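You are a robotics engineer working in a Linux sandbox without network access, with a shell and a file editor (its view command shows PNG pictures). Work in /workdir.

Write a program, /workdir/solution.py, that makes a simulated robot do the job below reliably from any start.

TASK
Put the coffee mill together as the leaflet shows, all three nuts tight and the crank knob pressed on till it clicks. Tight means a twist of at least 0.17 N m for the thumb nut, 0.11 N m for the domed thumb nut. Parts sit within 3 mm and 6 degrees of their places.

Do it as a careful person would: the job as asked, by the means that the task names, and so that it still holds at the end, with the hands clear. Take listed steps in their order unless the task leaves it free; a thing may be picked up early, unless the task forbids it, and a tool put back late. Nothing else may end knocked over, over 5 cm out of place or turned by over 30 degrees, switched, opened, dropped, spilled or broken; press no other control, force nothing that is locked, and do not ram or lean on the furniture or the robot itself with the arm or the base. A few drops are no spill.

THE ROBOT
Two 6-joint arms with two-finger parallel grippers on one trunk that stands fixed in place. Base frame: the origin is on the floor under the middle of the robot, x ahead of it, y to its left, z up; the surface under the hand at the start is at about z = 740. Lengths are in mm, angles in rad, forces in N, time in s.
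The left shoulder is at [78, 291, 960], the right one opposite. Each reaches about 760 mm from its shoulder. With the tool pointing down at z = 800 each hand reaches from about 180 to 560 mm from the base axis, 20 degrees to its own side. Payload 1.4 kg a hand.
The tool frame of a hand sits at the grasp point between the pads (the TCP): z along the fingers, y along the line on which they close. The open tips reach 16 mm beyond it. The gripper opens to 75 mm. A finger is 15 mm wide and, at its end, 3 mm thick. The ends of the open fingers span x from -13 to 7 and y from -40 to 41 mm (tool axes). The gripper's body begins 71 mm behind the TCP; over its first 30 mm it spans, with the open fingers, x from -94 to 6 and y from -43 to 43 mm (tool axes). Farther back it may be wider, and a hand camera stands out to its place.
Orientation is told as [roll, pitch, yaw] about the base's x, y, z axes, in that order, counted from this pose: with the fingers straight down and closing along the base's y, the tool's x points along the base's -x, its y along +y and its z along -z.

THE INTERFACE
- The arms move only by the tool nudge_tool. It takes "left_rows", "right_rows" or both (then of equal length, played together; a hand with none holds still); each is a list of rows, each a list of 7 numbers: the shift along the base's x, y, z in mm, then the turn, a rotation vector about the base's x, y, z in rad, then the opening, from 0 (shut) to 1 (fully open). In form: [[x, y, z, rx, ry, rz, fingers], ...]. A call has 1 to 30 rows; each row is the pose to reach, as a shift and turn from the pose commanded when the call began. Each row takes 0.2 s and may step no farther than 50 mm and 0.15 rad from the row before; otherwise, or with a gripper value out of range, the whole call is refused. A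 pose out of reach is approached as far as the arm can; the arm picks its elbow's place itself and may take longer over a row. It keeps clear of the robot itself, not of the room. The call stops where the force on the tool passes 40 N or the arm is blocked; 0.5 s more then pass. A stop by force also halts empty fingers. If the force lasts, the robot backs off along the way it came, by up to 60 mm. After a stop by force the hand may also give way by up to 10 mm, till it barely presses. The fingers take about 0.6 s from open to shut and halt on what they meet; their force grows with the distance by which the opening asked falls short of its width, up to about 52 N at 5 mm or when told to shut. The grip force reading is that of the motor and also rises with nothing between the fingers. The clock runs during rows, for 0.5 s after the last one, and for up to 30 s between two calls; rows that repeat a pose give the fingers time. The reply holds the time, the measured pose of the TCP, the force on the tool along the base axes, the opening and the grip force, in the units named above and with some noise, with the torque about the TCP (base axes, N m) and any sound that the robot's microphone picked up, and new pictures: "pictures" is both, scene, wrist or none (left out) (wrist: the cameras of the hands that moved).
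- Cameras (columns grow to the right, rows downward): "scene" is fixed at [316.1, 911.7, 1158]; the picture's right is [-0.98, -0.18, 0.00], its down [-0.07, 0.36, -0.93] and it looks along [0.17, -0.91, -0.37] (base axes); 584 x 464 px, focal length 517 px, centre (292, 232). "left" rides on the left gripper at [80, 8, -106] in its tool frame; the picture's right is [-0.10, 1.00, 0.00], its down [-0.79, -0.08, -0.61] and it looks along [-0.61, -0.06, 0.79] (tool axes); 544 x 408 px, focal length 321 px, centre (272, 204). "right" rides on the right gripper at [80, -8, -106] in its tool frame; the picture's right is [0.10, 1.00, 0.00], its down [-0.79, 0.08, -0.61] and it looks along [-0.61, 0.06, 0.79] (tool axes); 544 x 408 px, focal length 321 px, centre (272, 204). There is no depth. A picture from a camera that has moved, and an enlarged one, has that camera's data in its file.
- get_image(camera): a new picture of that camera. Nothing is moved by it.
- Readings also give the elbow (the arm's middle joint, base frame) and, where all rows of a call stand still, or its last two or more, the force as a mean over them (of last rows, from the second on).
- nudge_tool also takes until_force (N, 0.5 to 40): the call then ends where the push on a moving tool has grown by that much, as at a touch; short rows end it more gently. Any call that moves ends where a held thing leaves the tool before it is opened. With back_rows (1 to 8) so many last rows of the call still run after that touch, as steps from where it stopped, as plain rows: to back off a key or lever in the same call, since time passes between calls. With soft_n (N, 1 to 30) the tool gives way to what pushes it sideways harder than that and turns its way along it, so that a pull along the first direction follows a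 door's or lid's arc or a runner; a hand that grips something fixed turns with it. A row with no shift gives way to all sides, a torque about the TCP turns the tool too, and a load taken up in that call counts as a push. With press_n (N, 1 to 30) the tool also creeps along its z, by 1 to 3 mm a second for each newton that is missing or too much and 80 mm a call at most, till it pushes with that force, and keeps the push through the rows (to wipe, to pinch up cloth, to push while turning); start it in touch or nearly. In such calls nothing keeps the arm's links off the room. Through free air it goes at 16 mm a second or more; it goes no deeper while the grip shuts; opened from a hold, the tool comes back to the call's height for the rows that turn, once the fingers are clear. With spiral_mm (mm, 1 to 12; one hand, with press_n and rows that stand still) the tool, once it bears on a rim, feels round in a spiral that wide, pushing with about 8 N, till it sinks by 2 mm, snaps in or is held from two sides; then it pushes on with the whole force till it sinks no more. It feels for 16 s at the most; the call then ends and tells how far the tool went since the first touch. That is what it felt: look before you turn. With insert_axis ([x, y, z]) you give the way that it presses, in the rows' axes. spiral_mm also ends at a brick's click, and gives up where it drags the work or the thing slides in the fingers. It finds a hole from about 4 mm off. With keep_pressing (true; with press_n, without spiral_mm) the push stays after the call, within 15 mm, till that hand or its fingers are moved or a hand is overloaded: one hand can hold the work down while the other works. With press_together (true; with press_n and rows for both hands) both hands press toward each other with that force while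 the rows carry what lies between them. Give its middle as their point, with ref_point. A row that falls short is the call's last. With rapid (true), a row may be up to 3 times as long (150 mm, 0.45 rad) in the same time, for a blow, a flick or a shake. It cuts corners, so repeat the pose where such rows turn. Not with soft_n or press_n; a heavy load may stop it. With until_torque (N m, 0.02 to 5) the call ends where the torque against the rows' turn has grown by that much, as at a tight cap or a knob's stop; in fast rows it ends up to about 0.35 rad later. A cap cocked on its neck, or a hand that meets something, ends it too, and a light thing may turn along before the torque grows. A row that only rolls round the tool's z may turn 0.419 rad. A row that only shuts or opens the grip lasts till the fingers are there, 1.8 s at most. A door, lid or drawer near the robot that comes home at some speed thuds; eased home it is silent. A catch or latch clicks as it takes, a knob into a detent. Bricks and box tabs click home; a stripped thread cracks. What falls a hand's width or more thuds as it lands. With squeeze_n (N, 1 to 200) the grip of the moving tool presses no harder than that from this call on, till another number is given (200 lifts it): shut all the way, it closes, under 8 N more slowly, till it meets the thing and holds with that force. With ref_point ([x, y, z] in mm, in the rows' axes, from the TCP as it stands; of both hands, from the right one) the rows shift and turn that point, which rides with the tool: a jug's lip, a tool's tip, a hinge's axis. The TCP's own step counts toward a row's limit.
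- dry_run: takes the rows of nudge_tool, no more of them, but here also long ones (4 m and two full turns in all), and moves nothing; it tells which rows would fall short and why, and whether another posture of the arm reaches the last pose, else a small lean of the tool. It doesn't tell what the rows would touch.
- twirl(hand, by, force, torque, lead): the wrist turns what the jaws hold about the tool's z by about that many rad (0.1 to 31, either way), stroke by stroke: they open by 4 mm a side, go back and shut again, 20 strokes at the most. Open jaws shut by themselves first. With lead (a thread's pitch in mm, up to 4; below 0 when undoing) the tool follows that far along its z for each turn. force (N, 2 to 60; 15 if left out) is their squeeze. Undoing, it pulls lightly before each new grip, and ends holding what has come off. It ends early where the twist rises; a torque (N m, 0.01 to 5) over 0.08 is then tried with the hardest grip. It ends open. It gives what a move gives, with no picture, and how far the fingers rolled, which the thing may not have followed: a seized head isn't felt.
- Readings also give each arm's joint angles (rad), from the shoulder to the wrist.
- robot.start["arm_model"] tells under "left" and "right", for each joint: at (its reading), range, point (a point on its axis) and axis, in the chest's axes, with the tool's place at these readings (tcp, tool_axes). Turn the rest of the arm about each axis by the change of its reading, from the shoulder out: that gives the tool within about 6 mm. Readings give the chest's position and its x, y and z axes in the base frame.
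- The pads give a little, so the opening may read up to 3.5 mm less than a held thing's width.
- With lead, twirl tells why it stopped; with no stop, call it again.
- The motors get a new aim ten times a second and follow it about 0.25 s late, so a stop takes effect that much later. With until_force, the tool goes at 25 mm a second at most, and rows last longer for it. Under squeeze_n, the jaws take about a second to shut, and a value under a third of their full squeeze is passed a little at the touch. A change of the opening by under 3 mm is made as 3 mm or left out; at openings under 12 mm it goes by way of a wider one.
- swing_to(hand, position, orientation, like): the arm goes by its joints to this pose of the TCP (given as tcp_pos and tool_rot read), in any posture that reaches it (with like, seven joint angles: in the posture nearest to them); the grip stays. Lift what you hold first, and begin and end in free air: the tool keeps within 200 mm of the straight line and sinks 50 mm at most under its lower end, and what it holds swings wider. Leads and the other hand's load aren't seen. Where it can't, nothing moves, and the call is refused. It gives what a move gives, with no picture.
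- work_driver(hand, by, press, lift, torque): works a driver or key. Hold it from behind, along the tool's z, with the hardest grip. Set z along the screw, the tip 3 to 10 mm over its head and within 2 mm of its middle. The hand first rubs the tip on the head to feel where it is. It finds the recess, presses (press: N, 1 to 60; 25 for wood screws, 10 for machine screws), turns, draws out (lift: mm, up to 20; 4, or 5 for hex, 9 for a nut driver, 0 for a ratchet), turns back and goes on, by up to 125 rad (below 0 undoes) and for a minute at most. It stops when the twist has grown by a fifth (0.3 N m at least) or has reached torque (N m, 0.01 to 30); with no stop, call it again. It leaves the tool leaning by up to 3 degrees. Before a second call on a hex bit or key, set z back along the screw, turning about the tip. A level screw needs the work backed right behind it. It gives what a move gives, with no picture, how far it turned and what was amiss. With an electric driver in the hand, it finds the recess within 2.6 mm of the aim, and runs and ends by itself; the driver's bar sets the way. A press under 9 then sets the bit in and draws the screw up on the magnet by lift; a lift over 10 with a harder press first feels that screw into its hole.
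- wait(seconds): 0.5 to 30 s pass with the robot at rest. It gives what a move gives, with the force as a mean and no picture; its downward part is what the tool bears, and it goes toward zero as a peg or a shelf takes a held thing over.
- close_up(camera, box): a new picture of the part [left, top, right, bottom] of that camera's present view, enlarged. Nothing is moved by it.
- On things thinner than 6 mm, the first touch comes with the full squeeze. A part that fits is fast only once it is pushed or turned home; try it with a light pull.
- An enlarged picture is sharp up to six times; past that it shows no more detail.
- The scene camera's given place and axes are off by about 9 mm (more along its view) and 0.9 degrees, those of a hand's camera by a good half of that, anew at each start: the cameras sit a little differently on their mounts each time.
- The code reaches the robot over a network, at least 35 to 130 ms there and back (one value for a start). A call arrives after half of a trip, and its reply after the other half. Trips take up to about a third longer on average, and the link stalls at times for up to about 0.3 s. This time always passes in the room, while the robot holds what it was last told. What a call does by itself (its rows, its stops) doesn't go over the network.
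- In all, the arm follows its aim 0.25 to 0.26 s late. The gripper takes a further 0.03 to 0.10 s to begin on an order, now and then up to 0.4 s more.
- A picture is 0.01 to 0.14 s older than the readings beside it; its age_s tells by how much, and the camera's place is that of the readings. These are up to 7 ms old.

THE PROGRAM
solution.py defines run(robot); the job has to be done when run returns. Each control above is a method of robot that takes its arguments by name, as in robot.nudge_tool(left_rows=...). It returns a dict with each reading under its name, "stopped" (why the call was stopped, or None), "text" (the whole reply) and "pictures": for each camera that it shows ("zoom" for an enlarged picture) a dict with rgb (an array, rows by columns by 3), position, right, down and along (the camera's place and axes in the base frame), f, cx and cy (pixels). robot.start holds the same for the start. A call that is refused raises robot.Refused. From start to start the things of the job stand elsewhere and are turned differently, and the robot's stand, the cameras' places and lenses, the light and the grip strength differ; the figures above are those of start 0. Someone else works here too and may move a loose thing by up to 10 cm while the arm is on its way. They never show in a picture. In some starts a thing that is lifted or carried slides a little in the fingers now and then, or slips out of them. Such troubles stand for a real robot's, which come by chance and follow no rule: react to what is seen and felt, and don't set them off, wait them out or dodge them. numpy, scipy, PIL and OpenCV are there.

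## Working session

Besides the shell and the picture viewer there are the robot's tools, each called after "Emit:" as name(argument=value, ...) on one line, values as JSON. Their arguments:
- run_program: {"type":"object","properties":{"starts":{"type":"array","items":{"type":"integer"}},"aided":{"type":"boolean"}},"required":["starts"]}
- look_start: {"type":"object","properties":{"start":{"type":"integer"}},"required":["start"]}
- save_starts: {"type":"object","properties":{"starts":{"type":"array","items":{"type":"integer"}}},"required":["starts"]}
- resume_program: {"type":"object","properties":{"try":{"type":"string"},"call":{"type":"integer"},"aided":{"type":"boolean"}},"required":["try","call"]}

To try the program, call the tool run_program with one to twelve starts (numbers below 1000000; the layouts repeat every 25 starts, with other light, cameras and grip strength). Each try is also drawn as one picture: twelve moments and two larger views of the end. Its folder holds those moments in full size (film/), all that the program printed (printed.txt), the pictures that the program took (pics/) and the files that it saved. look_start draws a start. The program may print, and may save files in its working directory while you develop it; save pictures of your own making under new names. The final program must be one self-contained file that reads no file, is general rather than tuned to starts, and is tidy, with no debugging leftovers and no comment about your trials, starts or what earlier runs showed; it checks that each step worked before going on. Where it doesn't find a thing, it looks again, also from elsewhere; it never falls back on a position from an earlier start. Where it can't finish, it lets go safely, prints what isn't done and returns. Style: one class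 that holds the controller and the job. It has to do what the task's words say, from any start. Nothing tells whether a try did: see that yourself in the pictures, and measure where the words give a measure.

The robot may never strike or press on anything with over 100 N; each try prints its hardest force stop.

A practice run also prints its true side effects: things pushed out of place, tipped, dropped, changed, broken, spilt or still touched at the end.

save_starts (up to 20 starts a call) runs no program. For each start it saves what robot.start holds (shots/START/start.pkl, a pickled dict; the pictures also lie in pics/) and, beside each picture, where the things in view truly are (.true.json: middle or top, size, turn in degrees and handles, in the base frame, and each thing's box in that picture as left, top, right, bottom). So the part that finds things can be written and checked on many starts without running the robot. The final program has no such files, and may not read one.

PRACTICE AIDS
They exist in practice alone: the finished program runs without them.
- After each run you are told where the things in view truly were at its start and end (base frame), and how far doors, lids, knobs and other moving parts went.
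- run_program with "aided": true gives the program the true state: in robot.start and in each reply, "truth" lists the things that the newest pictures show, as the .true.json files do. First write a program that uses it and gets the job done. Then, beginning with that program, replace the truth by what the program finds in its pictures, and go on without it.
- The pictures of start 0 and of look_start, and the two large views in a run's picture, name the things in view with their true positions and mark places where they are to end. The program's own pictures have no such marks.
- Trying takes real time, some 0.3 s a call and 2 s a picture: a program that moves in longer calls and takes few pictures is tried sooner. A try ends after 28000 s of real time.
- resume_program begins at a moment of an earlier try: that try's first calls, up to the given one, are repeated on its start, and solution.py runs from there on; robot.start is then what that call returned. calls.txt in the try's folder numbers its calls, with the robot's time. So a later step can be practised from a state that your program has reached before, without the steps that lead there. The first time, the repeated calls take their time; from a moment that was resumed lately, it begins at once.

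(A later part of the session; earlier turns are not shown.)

```bash
cd /workdir && cat src/d_core.py src/e_plan.py
```

```text
# ---------------------------------------------------------------- the controller and the job

class Setback(Exception):
    """A step did not work out."""


class MillBuilder:
    def __init__(self, robot):
        self.robot = robot
        self.arms = [self.make_arm(side, sign) for side, sign in (('left', 1), ('right', -1))]
        self.things = {}
        self.shots = []
        self.heard = ''
        self.take_readings(robot.start)
        for arm in self.arms:
            arm.aim = arm.readings.copy()
            arm.asked = arm.opening

    def make_arm(self, side, sign):
        along = np.array([-0.6092, -0.06 * sign, 0.7908])
        right = np.array([-0.098 * sign, 0.9952, 0])
        axes = Rotation.from_matrix(np.c_[right, np.cross(along, right), along]).as_matrix()
        foot = np.add(self.robot.start['arm_model'][side]['point'][0], self.robot.start['chest position'])
        return Record(side=side, sign=sign, foot=shift(foot[0], foot[1], self.robot.start['chest position'][2]),
                      mount=placed((80, 8 * sign, -106), axes), calibration=CALIBRATION_MEAN.copy(),
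                      push=np.zeros(6), doubt=np.full(6, 0.002 ** 2), fingers=None, held=None, grasp=None)

    # ------------------------------------------------------------ talking to the robot

    def call(self, control, **arguments):
        reply = getattr(self.robot, control)(**arguments)
        self.take_readings(reply)
        return reply

    def take_readings(self, reply):
        self.heard += reply.get('text', '')
        for arm in self.arms:
            if f'{arm.side}_tcp_pos' in reply:
                rotation = Rotation.from_euler('xyz', reply[f'{arm.side}_tool_rot']).as_matrix()
                tool = placed(reply[f'{arm.side}_tcp_pos'], rotation) @ pointing()
                arm.readings = joint_angles(arm.foot, tool)[0]
                arm.opening = reply[f'{arm.side}_opening']

    def angles(self, arm):
        return link_angles(arm, arm.readings, arm.push)

    def hand(self, arm, angles=None):
        """The hand's true pose, as far as the calibration knows it."""
        return joint_frames(true_foot(arm), self.angles(arm) if angles is None else angles)[-1]

    def other(self, arm):
        return self.arms[arm is self.arms[0]]

    # ------------------------------------------------------------ moving

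    def drive(self, arm, path, opening=None, touching=False, rest=1, **options):
        """Lead the links through a list of joint angles, allowing for friction and backlash.

        opening is one width (mm) for the whole way or one for each step.
        """
        openings = np.broadcast_to(arm.asked if opening is None else opening, len(path))
        last, aim, aims = self.angles(arm), arm.aim, []
        origin, push, way = arm.readings.copy(), arm.push.copy(), np.zeros(6)
        expected, pace = arm.readings, 0.0
        for target, width in zip(path, openings):
            moving = np.abs(target - last) > 2e-4
            back = moving & (np.sign(target - last) == -way)
            origin[back], push[back] = expected[back], way[back]
            way = np.where(moving, np.sign(target - last), way)
            pace = max(0.6 * pace, np.abs(target - last).max())
            last = np.where(moving, target, last)
            expected = np.where(moving, target - arm.calibration[5:11] + way * PLAY, expected)
            goal = np.where(moving, expected + joint_leads(target, way), aim)
            step = twist_between(joint_frames(arm.foot, aim)[-1], joint_frames(arm.foot, goal)[-1])
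            count = 1 + int(max(length(step[:3]) / 46, length(step[3:]) / 0.14) / (3 if options.get('rapid') else 1))
            aims += [(aim + (goal - aim) * (i + 1) / count, width) for i in range(count)]
            aim = goal
        aims += aims[-1:] * rest
        for first in range(0, len(aims), 30):
            reply = self.send(arm, aims[first:first + 30], **options)
            if reply['stopped'] or 'out of reach' in reply['text']:
                break
        moved = arm.readings - origin
        arm.push = np.clip(push + moved / np.maximum(PLAY, 1e-4), -1, 1)
        arm.doubt = arm.doubt + 0.0005 ** 2 + (0.004 * min(1, np.abs(moved[1:5]).max())) ** 2
        if reply['stopped'] or 'out of reach' in reply['text']:
            self.lose_aim(arm)
            if not reply['stopped']:
                raise Setback(f'the {arm.side} arm fell short')
        elif not touching:
            gain = (np.abs(moved) > 0.006) * arm.doubt / (arm.doubt + (0.003 + 0.1 * pace) ** 2)
            arm.aim, arm.doubt = arm.aim + gain * (arm.readings - expected), arm.doubt * (1 - gain)
        return reply

    def lose_aim(self, arm):
        """The robot has chosen its own aim, somewhere near the readings."""
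        arm.aim, arm.doubt = arm.readings.copy(), np.full(6, 0.015 ** 2)

    def send(self, arm, aims, **options):
        start = joint_frames(arm.foot, arm.aim)[-1]
        rows = [twist_between(start, joint_frames(arm.foot, aim)[-1]).tolist() + [float(np.clip(width / 75, 0, 1))]
                for aim, width in aims]
        reply = self.call('nudge_tool', **{f'{arm.side}_rows': rows}, **options)
        arm.aim, arm.asked = aims[-1]
        return reply

    def line(self, arm, start, end, pace=25.0):
        """Joint angles along the straight way between two poses of the hand, or None if out of reach."""
        twist = twist_between(start, end)
        count = 1 + int(max(length(twist[:3]) / pace, length(twist[3:]) / 0.1))
        solved = [joint_angles(true_foot(arm), displaced(start, twist * (i + 1) / count)) for i in range(count)]
        return [angles for angles, _ in solved] if min(room for _, room in solved) > -0.01 else None

    def go(self, arm, goal, pace=25.0, **options):
        path = self.line(arm, self.hand(arm), goal, pace)
        if path is None:
            raise Setback(f'the {arm.side} hand cannot reach its goal')
        return self.drive(arm, path, **options)

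    def grip(self, arm, opening, **options):
        return self.send(arm, [(arm.aim, opening)], **options)

    # ------------------------------------------------------------ looking

    def look(self, arm, points=None, picture=None):
        """A new view from the hand's camera, enlarged to the given points if there are any."""
        if picture is None and points is None:
            picture = self.call('get_image', camera=arm.side)['pictures'][arm.side]
        elif picture is None:
            wide = self.robot.start['pictures'][arm.side]
            lens = Record(camera=self.hand(arm) @ camera_mount(arm), f=wide['f'], centre=(wide['cx'], wide['cy']))
            size = np.array(np.shape(wide['rgb'])[1::-1])
            pixels = np.clip(project(lens, points), 0, size)
            half = size / 2 * np.clip((np.ptp(pixels, axis=0) / size).max(), 0.2, 1)
            middle = np.clip((pixels.min(0) + pixels.max(0)) / 2, half, size - half)
            window = [int(v) for v in (*(middle - half), *(middle + half))]
            picture = self.call('close_up', camera=arm.side, box=window)['pictures']['zoom']
        axes = Rotation.from_matrix(np.array([picture[k] for k in ('right', 'down', 'along')]).T).as_matrix()
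        arm.readings = joint_angles(arm.foot, placed(picture['position'], axes) @ inverse(arm.mount))[0]
        hand = self.hand(arm)
        view = make_view(picture, hand @ camera_mount(arm), hand, arm.opening)
        view.shot = Record(arm=arm, readings=arm.readings.copy(), push=arm.push.copy(), slop=np.zeros(6), sightings=[])
        return view

    def note(self, view, thing, fit):
        """Keep a sighting of a thing that stands still, for the calibration."""
        axes = both_axes(view.camera[:3, :3])
        information = loosened(axes.T @ fit.information @ axes, [0.25, 0.25, 0.8, 0.003, 0.003, 0.002])
        view.shot.sightings.append((thing.anchor, inverse(view.camera) @ fit.pose, information))
        if not any(shot is view.shot for shot in self.shots):
            self.shots.append(view.shot)

    def calibrate(self):
        """Adjust the arms' calibrations and the things' places until all sightings agree."""
        anchors = list({id(s[0]): s[0] for shot in self.shots for s in shot.sightings}.values())
        columns, size = {}, 0
        for group, count in ((self.arms, 17), (anchors, 3), (self.shots, 6)):
            for item in group:
                columns[id(item)], size = np.arange(size, size + count), size + count
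        for tolerance in (1e4, 300, 30, 12, 12):
            normal, pull = np.eye(size) * 1e-6, np.zeros(size)

            def hold(index, stiffness, miss):
                normal[np.ix_(index, index)] += stiffness
                pull[index] -= stiffness @ miss

            for arm in self.arms:
                hold(columns[id(arm)], np.diag(CALIBRATION_SPREAD ** -2), arm.calibration - CALIBRATION_MEAN)
                if arm.fingers:
                    hold(columns[id(arm)][11:], arm.fingers.information, arm.calibration[11:] - arm.fingers.twist)
            for shot in self.shots:
                arm = shot.arm
                hold(columns[id(shot)], np.eye(6) / 0.0017 ** 2, shot.slop)
                frames = joint_frames(true_foot(arm), link_angles(arm, shot.readings, shot.push) + shot.slop)
                camera = frames[-1] @ camera_mount(arm)
                axes = both_axes(camera[:3, :3])
                for anchor, relative, information in shot.sightings:
                    seen = camera @ relative
                    if anchor.round:
                        anchor.pose = standing(*anchor.pose[:3, 3], yaw_of(seen))
                    miss = twist_between(anchor.pose, seen)
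                    joints = joint_effects(frames, seen[:3, 3])
                    effects = np.c_[rigid_effects(frames[0][:3, 3], np.eye(3), seen[:3, 3])[:, :5], joints,
                                    rigid_effects(camera[:3, 3], frames[-1][:3, :3], seen[:3, 3]),
                                    -np.eye(6)[:, [0, 1, 5]], joints]
                    weight = axes @ information @ axes.T
                    weight /= 1 + miss @ weight @ miss / tolerance
                    index = np.r_[columns[id(arm)], columns[id(anchor)], columns[id(shot)]]
                    normal[np.ix_(index, index)] += effects.T @ weight @ effects
                    pull[index] -= effects.T @ weight @ miss
            step = np.linalg.solve(normal, pull)
            for arm in self.arms:
                arm.calibration = arm.calibration + step[columns[id(arm)]]
            for shot in self.shots:
                shot.slop = shot.slop + step[columns[id(shot)]]
            for anchor in anchors:
                x, y, yaw = step[columns[id(anchor)]]
                anchor.pose = displaced(anchor.pose, np.array([x, y, 0, 0, 0, 0 if anchor.round else yaw]))

    # ------------------------------------------------------------ keeping clear

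    def cloud(self, *left_out):
        """Points on everything that stands about, but for the given things and those in a hand."""
        left_out = [*left_out] + [arm.held for arm in self.arms]
        return np.concatenate([carry(thing.pose, thing.shape.skin) for thing in self.things.values()
                               if not any(thing is other for other in left_out)])

    def clearance(self, arm, pose, opening, cloud):
        """How far the hand stays from the cloud, the table and the robot's own body; -1 out of reach."""
        if joint_angles(true_foot(arm), pose)[1] < 0.04:
            return -1.0
        hulls = hand_hulls(round(opening))
        corners = carry(pose, np.concatenate([hull.corners for hull in hulls[:-1]]))
        if min(body_distance(corners) - 18, body_distance(carry(pose, arm.mount[None, :3, 3])) - 26) < 0:
            return -1.0
        above_table = min(carry(pose, hull.corners[hull.corners[:, 2] < -30])[:, 2].min(initial=1e4) for hull in hulls)
        near = cloud[(np.abs(cloud - carry(pose, (-20, 0, -90))) < 190).all(1)]
        return min(hull_distance(hulls, carry(inverse(pose), near)), above_table - TABLE)

    def load_clearance(self, arm, pose, tree):
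        """How far the held thing stays from the points of the tree and from the table."""
        if arm.held is None:
            return 60.0
        skin = carry(pose @ arm.grasp, arm.held.shape.skin[::3])
        return min(tree.query(skin, distance_upper_bound=60)[0].min(), skin[:, 2].min() - TABLE,
                   body_distance(skin), 60)

    def allowed(self, arm, path):
        """Whether the robot itself sees nothing against these joint angles, one after the other."""
        start = joint_frames(arm.foot, arm.aim)[-1]
        rows = [twist_between(start, joint_frames(arm.foot, angles - arm.calibration[5:11])[-1]).tolist() + [0.5]
                for angles in path]
        return 'short' not in self.call('dry_run', **{f'{arm.side}_rows': rows})['text']

    def routes(self, arm, start, goal):
        """Ways between two sets of joint angles, the lowest first: up, across with the shoulder raised, down."""
        def lifted(angles, height):
            pose = self.hand(arm, angles)
            for rise in np.arange(height, 0, -10):
                path = self.line(arm, pose, raised(pose, rise), 15)
                if path:
                    return [angles] + path
            return [angles]

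        def between(a, b):
            return list(np.linspace(a, b, 2 + int(np.abs(b - a).max() / 0.04)))[1:]

        options = []
        for up, down in itertools.product((0, 40, 80, 130, 190), repeat=2):
            first, last = lifted(start, up), lifted(goal, down)[::-1]
            for swing in (0, 0.12, 0.25, 0.4) if up and down else (0,):
                a, b = first[-1] - swing * np.eye(6)[1], last[0] - swing * np.eye(6)[1]
                options.append((up + down + 900 * swing, first + between(first[-1], a) + between(a, b)
                                + between(b, last[0]) + last[1:]))
        return [path for _, path in sorted(options, key=lambda option: option[0])]

    def travel(self, arm, goal, opening=None, **options):
        """Move the hand, with what it holds, to the goal by a way that keeps clear of everything."""
        opening = arm.asked if opening is None else opening
        width = arm.opening if arm.held else max(opening, arm.opening)
        partner = self.other(arm)
        hulls = hand_hulls(round(partner.opening))
        cloud = np.concatenate([self.cloud()] + [carry(self.hand(partner), hull.corners) for hull in hulls])
        tree = cKDTree(cloud)
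        start, (end, _) = self.angles(arm), joint_angles(true_foot(arm), goal)
        known = {}

        def free(angles):
            key = angles.round(3).tobytes()
            if key not in known:
                pose = self.hand(arm, angles)
                known[key] = pose[:3, 3], min(self.clearance(arm, pose, width, cloud),
                                              self.load_clearance(arm, pose, tree))
            return known[key]

        def safe(angles, margin):
            position, room = free(angles)
            return room >= min(margin, *[gap - 2 + 0.15 * length(position - place)
                                         for place, gap in (free(start), free(end))])

        routes = self.routes(arm, start, end)
        for margin in (22, 12):
            for path in routes:
                if all(safe(angles, margin) for angles in path[::4] + path):
                    return self.drive(arm, self.thinned(arm, path), opening, **options)
        raise Setback(f'no clear way for the {arm.side} hand')

    def thinned(self, arm, path):
        """As few of the path's steps as keep the hand's pace moderate."""
        kept, last = [], self.hand(arm, path[0])
        for angles in path[1:-1]:
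            pose = self.hand(arm, angles)
            step = twist_between(last, pose)
            if length(step[:3]) > 22 or length(step[3:]) > 0.075:
                kept.append(angles)
                last = pose
        last = kept[-1] if kept else path[0]
        return kept + [last + (path[-1] - last) * share for share in (0.55, 0.85, 1)]

    def park(self, arm):
        place = shift(240, 430 * arm.sign, 985) @ pointing(0.5 * arm.sign, 0.1)
        if length(self.hand(arm)[:3, 3] - place[:3, 3]) > 30:
            self.travel(arm, place)
```

```bash
cd /workdir && cat src/dev.py exp/ph.py exp/slide.py; cat tools/b.sh
```

```text
# ================= dev harness =================
import pickle, time, os, re
np.set_printoptions(precision=2,suppress=True,linewidth=190)
TN={'coffee mill case':'case','mill drawer':'drawer','grinding ring':'ring','spindle':'spindle','hopper':'hopper','hopper lid':'lid','bush':'bush','setting wheel':'wheel','crank':'crank','washer':'washer','thumb nut':'nut','domed thumb nut':'dome','crank knob':'knob'}
ROUND={'ring','lid','bush','wheel','washer','nut','dome','knob'}
def tpose(t):
    T=standing(*t['centre'][:2],t['foot_top_z'][0],t['yaw']*DEG)
    return T@shift(41.6,0,0)@turn(2,math.pi)@shift(83.2,0,0)@turn(2,math.pi) if t['name']=='crank' and 0 else T@shift(-41.6,0,0) if t['name']=='crank' else T
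def ps(T): return f"({T[0,3]:.1f},{T[1,3]:.1f},{T[2,3]:.1f} yaw {yaw_of(T)/DEG:.1f} tilt {T[0,2]/DEG:.1f},{T[1,2]/DEG:.1f})"
def drawn(view,items,scale=1):
    im=cv2.resize(view.rgb[...,::-1],None,fx=scale,fy=scale,interpolation=cv2.INTER_CUBIC).copy()
    for k,(sh,T) in enumerate(items):
        for p in outline(view,alone(sh),T,items[:k]+items[k+1:],6/scale).pixels*scale: cv2.circle(im,(int(p[0]*16-8),int(p[1]*16-8)),10,(0,255,0),-1,cv2.LINE_AA,4)
    return im
class Dev(MillBuilder):
    n=0; truth=None; k=0; verbose=False
    def call(s,control,**a):
        r=super().call(control,**a); s.n+=1; s.last={k:v for k,v in r.items() if k!='pictures'}
        if r.get('truth'): s.truth=r['truth']
        extra=[l for l in r['text'].split('\n') if not re.match(r'(left|right)_|time_s|chest|(left|right) joints allow|truth',l) and l.strip()] if control not in('close_up','get_image','dry_run') else []
        if r.get('stopped') or extra: print(f'   [{s.n}] {control}',r.get('stopped'),extra)
        return r
    def save(s,tag):
        d={k:v for k,v in vars(s).items() if k!='robot'}; d['start']=getattr(s,'start0',None) or s.robot.start
        pickle.dump(d,open(f'ck_{tag}.pkl','wb')); print(f'CHECKPOINT {tag} at call {s.n}')
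    @classmethod
    def load(c,robot,fn):
        s=c.__new__(c); d=pickle.load(open(fn,'rb')); s.start0=d.pop('start'); vars(s).update(d)
        class R:
            start=s.start0
            def __getattr__(self,k): return getattr(robot,k)
        s.robot=R(); return s
    def pic(s,view,items,tag=''):
        s.k+=1; cv2.imwrite(f'v{s.n:03d}_{s.k:02d}_{tag}.jpg',drawn(view,items))
    def show(s,arm,tag=''):
        h=arm.side; l=s.last
        print(f"[{s.n}] {tag} {ps(s.hand(arm)@turn(1,math.pi))} op {arm.opening} F {l.get(h+'_contact_force')} T {l.get(h+'_wrist_torque')} lag {np.round((arm.aim-arm.readings)*1e3)}")
    def tr(s,name):
        return [(t['centre'],t['yaw'],t['tilt'],t['foot_top_z']) for t in s.truth if TN.get(t['name'])==name]
    def scene(s,p,r=110):
        c=s.robot.start['pictures']['scene']; Y=np.array([c['right'],c['down'],c['along']])@(np.array(p)-c['position']); u,v=Y[:2]/Y[2]*c['f']+[c['cx'],c['cy']]; w=r*c['f']/Y[2]
        s.call('close_up',camera='scene',box=[int(max(0,u-w*1.26)),int(max(0,v-w)),int(min(584,u+w*1.26)),int(min(464,v+w))])
def pinch(x,y,tip,yaw,pitch=0.0):
    back=np.interp(pitch/DEG,[0,10,30,45],[7,7,2.5,0])
    return standing(x,y,tip,yaw)@shift(-back)@pointing(0,pitch)@shift(-8,0,-15.5)
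def rimpinch(az,flip,pitch):
    return turn(2,az)@shift(0,36.6,31)@pinch(0,0,0,flip,pitch)@shift(0,0,0)
GR=dict(ring=(44,14),spindle=(10,64),nut=(22,13),lid=(22,11.5),bush=(18,2.5),wheel=(36,2),crank=(22,2.5),washer=(20,-5),dome=(24,3),knob=(31,14),hopper=(3,0))
class Ph(Dev):
    def others(s,t): return [(o.shape,o.pose) for o in s.things.values() if o is not t and length(o.pose[:3,3]-t.pose[:3,3])<260]
    def locate(s,arm,t,radius=10,spread=(6,6,1.5,.01,.01,.05),margin=12,pts=None):
        sh=t.shape
        if pts is None: pts=carry(t.pose,list(itertools.product(*zip(sh.low-margin,sh.high+margin))))
        v=s.look(arm,pts)
        if arm.held: arm.held.pose=s.part(arm)
        oth=s.others(t)
        T=seek(v,alone(sh),t.pose,radius,oth); f=refine(v,alone(sh),T,spread,oth,prior=t.pose)
        print(f'[{s.n}] locate',t.name,ps(f.pose),'moved',f.pose[:3,3]-t.pose[:3,3],round(f.support,2),f.count); s.pic(v,[(sh,f.pose)],t.name); t.pose=f.pose; return v
    def case(s,arm):
        c=s.things['case']; T0=c.pose; s.locate(arm,c,spread=(6,6,3,.02,.02,.03)); M=c.pose@inverse(T0)
        for t in s.things.values():
            if getattr(t,'fitted',0): t.pose=M@t.pose
    def inhand(s,arm,v=None,tilt=.04):
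        t=arm.held; sh=t.shape; hand=s.hand(arm); T=hand@arm.grasp
        v=v or s.look(arm,carry(T,list(itertools.product(*zip(sh.low-5,sh.high+5))))); hand=v.tool
        T=seek(v,alone(sh),hand@arm.grasp,5); f=refine(v,alone(sh),T,[4,4,2,tilt,tilt,.06 if not t.anchor.round else 1e-3],prior=hand@arm.grasp)
        g=inverse(hand)@f.pose; print(f'[{s.n}] inhand',t.name,twist_between(arm.grasp,g)*[1,1,1,57,57,57],'origin',g[:3,3],round(f.support,2),f.count); s.pic(v,[(sh,f.pose)],'held'); arm.grasp=g; t.pose=f.pose
    def pick(s,arm,t,G,width,squeeze=200,lift=40,extra=16,**k):
        op=min(75,width+extra); rnd=t.anchor.round; y0=yaw_of(t.pose)
        s.travel(arm,raised(t.pose@G,45),opening=op); s.locate(arm,t,**k)
        t.pose=standing(*t.pose[:3,3],y0) if rnd else upright(t.pose)
        s.go(arm,raised(t.pose@G,20),pace=8); s.go(arm,t.pose@G,pace=4); print('   at grasp',twist_between(t.pose@G,s.hand(arm))*[1,1,1,57,57,57])
        s.grip(arm,0,squeeze_n=squeeze); s.show(arm,'gripped')
        arm.held=t; arm.grasp=inverse(s.hand(arm))@t.pose
        if t.name in('hopper','drawer'): arm.doubt=arm.doubt+.015**2
        if lift: s.go(arm,raised(s.hand(arm),lift),pace=8); s.inhand(arm,tilt=.08)
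    def hold_at(s,arm,P): return P@inverse(arm.grasp)
    def part(s,arm): return s.hand(arm)@arm.grasp
    def rel(s,arm): return ps(inverse(s.things['case'].pose)@s.part(arm))
    def release(s,arm,op,up=30):
        if arm.held.name in('hopper','drawer'): arm.doubt=arm.doubt+.015**2
        arm.held.pose=s.part(arm); arm.held.fitted=True; s.grip(arm,op); arm.held=None
        if up: s.go(arm,raised(s.hand(arm),up),pace=8,pictures='wrist')
    def score(s,arm,H,width,cl,hs):
        room=min(joint_angles(true_foot(arm),raised(H,h))[1] for h in hs)
        if room<.05: return -99
        c=min(s.clearance(arm,raised(H,h),width,cl) for h in hs)
        return (min(c,8) if c>0 else -50)+20*min(room,.3)-abs(joint_angles(true_foot(arm),H)[0][5])
    def plan(s,t,seat,entry,turns=None,arms=None,pitches=(13,0,25,35),top=None):
        kind=t.name.strip('2'); width,tip=GR[kind]; cl=s.cloud(t); out=[]; P=s.things['case'].pose@seat; top=top or entry+12
        for arm in arms or s.arms:
            for p in pitches:
                if kind=='hopper': Gs=[rimpinch(a*DEG,f,p*DEG) for a in range(0,360,15) for f in(0,math.pi)]
                else: Gs=[pinch(0,0,tip,y*DEG,p*DEG) for y in (range(0,360,15) if kind not in('washer','crank') else (0,180) if kind=='crank' else (90,270))]
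                A=[s.score(arm,t.pose@G,min(75,width+16),cl,(0,45)) for G in Gs]
                if turns is None:
                    G=Gs[int(np.argmax(A))]; B=[(s.score(arm,P@turn(2,y*DEG)@G,width+8,cl,(0,top)),y) for y in range(0,360,15)]
                    out.append((min(max(A),max(B)[0])-abs(p-13)*.1,arm.side,p,max(B)[1],G))
                else:
                    out+=[(min(a,s.score(arm,P@turn(2,y*DEG)@G,width+8,cl,(0,top)))-abs(p-13)*.1,arm.side,p,y,G) for a,G in zip(A,Gs) if a>-20 for y in turns]
        b=max(out,key=lambda o:o[0]); print('plan',t.name,b[:4]); return s.arms[b[1]=='right'],b[4],seat@turn(2,b[3]*DEG)
    def wiggle(s,arm,goal,radii,yaw=0,n=6,**k):
        path=[]; P=goal@arm.grasp
        for i in range(n*len(radii)):
            r=radii[i//n]; a=i*2*math.pi/n*1.07
            path.append(joint_angles(true_foot(arm),shift(r*math.cos(a),r*math.sin(a))@P@turn(2,yaw*math.sin(a*.62))@inverse(arm.grasp))[0])
        return s.drive(arm,path+[joint_angles(true_foot(arm),goal)[0]],touching=True,**k)
    def insert(s,arm,seat,entry,over=1.5,hover=10,probe=5,top=None):
        case=s.things['case']; t=arm.held
        at=lambda h,d=(0,0): s.hold_at(arm,shift(*d)@case.pose@raised(seat,h))
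        H=lambda: (inverse(case.pose@seat)@s.part(arm))[2,3]
        top=top or entry+hover; s.travel(arm,at(top+3))
        if top>entry+hover: s.case(arm); s.inhand(arm); s.go(arm,at(entry+hover),pace=8)
        for k in range(4):
            s.case(arm); s.inhand(arm)
            s.go(arm,at(entry+2.5),pace=3); print('   over',s.rel(arm))
            s.go(arm,at(max(-over,entry-probe)),pace=2,touching=True); s.show(arm,'down'); print('   down',s.rel(arm))
            if H()<entry-3 or entry<4: break
            for r in (1.2,2.2):
                s.wiggle(arm,at(max(-over,entry-probe)),[r],yaw=0.015*(t.name=='hopper')); s.show(arm,'wiggled'); print('   wig',s.rel(arm))
                if H()<entry-3: break
            if H()<entry-3: break
            s.go(arm,at(entry+hover),pace=5)
        else: raise Setback('not in')
        if entry-probe>-over: s.go(arm,at(-over),pace=4,touching=True,pictures='wrist'); s.show(arm,'down')
        for r in (1.2,2.2,2.2):
            if H()<1.5: break
            s.wiggle(arm,at(min(-over,H()-5)),[r]); s.show(arm,'wiggled'); print('   wig',s.rel(arm))
        s.call('get_image',camera=arm.side)
        print('   seated',s.rel(arm),s.tr(t.name.strip('2')),s.tr('case'))
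    def fit(s,name,seat,entry,turns=None,lift=40,top=None,**k):
        t=s.things[name]; arm,G,seat=s.plan(t,seat,entry,turns,top=top,**k); w=GR[name.strip('2')][0]
        if getattr(s,'used',arm) is not arm: s.park(s.used)
        s.used=arm
        s.pick(arm,t,G,w,lift=lift); s.insert(arm,seat,entry,top=top); return arm
    def begin(s,robot,arms):
        for t in robot.start['truth']:
            n=TN.get(t['name'])
            if n:
                key=n if n not in s.things else n+'2'
                if n in s.things and length(s.things[n].pose[:2,3]-t['centre'][:2])<5: continue
                s.things[key]=Record(name=key,shape=SHAPES[n],pose=tpose(t),anchor=Record(pose=tpose(t),round=n in ROUND))
        case=s.things['case']; c=case.pose[:3,3]
        def sight(arm,view,first):
            corr=np.eye(4)
            for t in sorted(s.things.values(),key=lambda t:t.name!='case'):
                T=corr@t.anchor.pose; oth=[(o.shape,corr@o.anchor.pose) for o in s.things.values() if o is not t]
                if t is case:
                    T=seek(view,alone(t.shape),T,45 if first else 20,oth); f=refine(view,alone(t.shape),T,[20,20,20,.08,.08,.08],oth,(9,6,4,2,1.5)); corr=f.pose@inverse(t.anchor.pose)
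                else:
                    T=seek(view,alone(t.shape),T,6,oth); f=refine(view,alone(t.shape),T,[5,5,3,.02,.02,.05],oth,(2,1.5))
                if f.support>.6 and f.count>25 and t.name!='spindle': s.note(view,t,f)
            s.calibrate()
        for arm in s.arms:
            view=s.look(arm,picture=robot.start['pictures'][arm.side]); arm.fingers=fit_mount([view],arm.mount); arm.calibration[11:]=arm.fingers.twist
        for arm in arms:
            o=s.other(arm); s.go(o,shift(230,o.sign*430,980)@pointing(.5*o.sign,5*DEG))
            for i,(yaw,pitch,dz,back) in enumerate([(0,5,0,110),(-50,5,-20,100),(-85,8,-10,60),(45,10,-30,80),(-20,25,-20,130)]):
                yaw*=arm.sign*DEG; p=c[:2]-back*np.array([math.cos(yaw),math.sin(yaw)])
                try: r=s.go(arm,shift(*p,985+dz)@pointing(yaw,pitch*DEG),pace=35,pictures='wrist',rest=2)
                except Setback as e: print(e); continue
                sight(arm,s.look(arm,picture=r['pictures'][arm.side]),i<2)
        M=case.anchor.pose@inverse(case.pose)
        for t in s.things.values(): t.pose=t.anchor.pose if t.name!='spindle' else M@t.pose
def G(x,y,z,yaw,pitch=0,roll=0): return shift(x,y,z)@pointing(yaw*DEG,pitch*DEG,roll*DEG)
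def tilted(P,w,th,h,p):
    ax=np.array([w[1],-w[0],0.])
    return displaced(P,np.r_[w[0]*p,w[1]*p,h,ax*th])
def enter(s,a,P,w,th=10*DEG,back=3,deep=6):
    """P: pose with the hole's mouth at the peg's top"""
    H=lambda h,p,t=th: s.hold_at(a,tilted(P,w,t,h,p))
    J=lambda *k: joint_angles(true_foot(a),H(*k))[0]
    def where():
        d=s.part(a)[:3,3]-P[:3,3]; return np.array([d[2],d[:2]@w,d[:2]@(-w[1],w[0])])
    s.go(a,H(10,-back-2),pace=6); s.go(a,H(3,-back),pace=3); print('  over',where())
    h=3
    for goal in (-2,-4,-6):
        s.drive(a,[J(k,-back) for k in np.linspace(h,goal,3)[1:]],touching=True); h=goal; print('  down',h,where())
        if where()[0]>h+1.2: break
    top=where()[0]; p=-back
    for far in (5,10,15):
        s.drive(a,[J(h,k) for k in np.linspace(p,far,6)[1:]],touching=True); p=far; print('  slid',p,where())
        if where()[1]>.5 or where()[0]<top-1.5: break
    q=where()[1]
    s.drive(a,[J(h-2*u,p+(q+3-p)*u,th*(1-u)) for u in np.linspace(0,1,8)[1:]],touching=True); print('  straight',where())
    s.drive(a,[J(h-2-2*u,q+3-4*u,0) for u in np.linspace(0,1,4)[1:]],touching=True); print('  end',where())
    return where()[0]<min(top,1)-2.5
SEAT=dict(spindle=60,lid=124,bush=146,wheel=156,crank=164,washer=174,dome=177)
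def spindle_top(s,a):
    T=s.things; t=T['spindle']; P=standing(*t.pose[:3,3],yaw_of(t.pose))
    names=[n for n in SEAT if getattr(T[n],'fitted',0) and T[n] is not a.held]
    body=[(T[n].shape,standing(0,0,SEAT[n]-60,yaw_of(T[n].pose)-yaw_of(P) if n=='crank' else 0)) for n in names]
    pts=carry(P,list(itertools.product((-36,36),(-36,36),(70,135)))); v=s.look(a,pts)
    oth=[(T[n].shape,T[n].pose) for n in ('hopper','case')]+([(a.held.shape,s.part(a))] if a.held else [])
    f=refine(v,body,seek(v,body,P,5,oth),(4,4,2,.008,.008,.05),oth,prior=P)
    print(f'[{s.n}] stack',ps(f.pose),'moved',f.pose[:3,3]-P[:3,3],round(f.support,2),f.count); s.pic(v,[(sh,f.pose@l) for sh,l in body],'stack')
    top=carry(f.pose,(0,0,130)); t.pose=standing(*top-(0,0,130),yaw_of(f.pose))
    return top
def stack(s,name,z,turns=None,arms=None,pitches=(13,0,25,35),slide=False):
    T=s.things; case=T['case']; t=T[name]; w=GR[name][0]
    a,Gp,seat=s.plan(t,shift(z=z),0,turns,arms=arms,pitches=pitches,top=200-z); s.pick(a,t,Gp,w)
    yaw=yaw_of(case.pose@seat)
    if name=='crank': yaw+=wrapped(yaw_of(T['spindle'].pose)-yaw,math.pi/2)
    top=carry(T['spindle'].pose,(0,0,130)); s.travel(a,s.hold_at(a,standing(*top+(0,0,22),yaw)))
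    for k in range(5):
        s.inhand(a); top=spindle_top(s,a); P=standing(*top,yaw)
        if slide:
            u=s.hand(a)[:2,1]
            if enter(s,a,P,u/length(u)): break
        else:
            s.go(a,s.hold_at(a,raised(P,4)),pace=4); s.go(a,s.hold_at(a,raised(P,-7)),pace=3,touching=True); print('  pin',s.rel(a))
            if s.part(a)[2,3]<top[2]-4: break
        s.go(a,s.hold_at(a,raised(P,20)),pace=5)
    def at(h): return s.hold_at(a,standing(*top[:2],top[2]-190+h,yaw))
    H=lambda: s.part(a)[2,3]-top[2]+190
    for k in range(8):
        goal=max(z-2,H()-9); s.go(a,at(goal),pace=3,touching=True); print('  to',goal,s.rel(a),H())
        if H()>goal+2.5 and H()>z+2:
            for r in (2,3.5):
                s.wiggle(a,at(goal+3),[r,r],yaw=.1*(name=='crank')); print('  wig',s.rel(a),H())
                if H()<goal+5: break
        if H()<z+2: break
    s.call('get_image',camera=a.side); print('SEATED',s.tr(name),s.tr('spindle'),s.tr('case'))
    s.top=top; return a
def strokes(s,a,n,z0,depth,names,sq=15):
    t=a.held; H=s.hand(a); c=s.part(a)[:3,3]; z=H[2,3]; cl=s.cloud(t); off=a.grasp[0,3]
    def pose(y,z): return standing(c[0],c[1],z,y)@shift(off)@pointing()
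    y=yaw_of(H@turn(1,math.pi)); hi=lo=y
    ok=lambda y: s.clearance(a,pose(y,z),36,cl)>2 and abs(joint_angles(true_foot(a),pose(y,z))[0][5])<1.95
    while ok(hi+.05): hi+=.05
    while ok(lo-.05): lo-=.05
    print('range',lo/DEG,hi/DEG)
    def arc(y0,y1,z0,z1,st=.25):
        n=2+int(abs(y1-y0)/st); return [joint_angles(true_foot(a),pose(y0+(y1-y0)*u,z0+(z1-z0)*u))[0] for u in np.linspace(0,1,n)[1:]]
    tot=0
    for k in range(n):
        s.grip(a,0,squeeze_n=sq); zz=z-min(tot/6.28,depth)
        s.drive(a,arc(y,lo,zz-1,zz-1.3),touching=True,rest=2,rapid=True,pictures='wrist'); tot+=y-lo; s.show(a,f'stroke {k} {tot/6.28:.1f}'); print('   ',*[s.tr(n) for n in names])
        s.grip(a,36); s.drive(a,arc(lo,hi,zz,zz),opening=36,rapid=True); y=hi
#!/bin/bash
# b.sh extra.py : dev build
cd /workdir; cat src/[a-z]_*.py src/dev.py "$@" > solution.py
```

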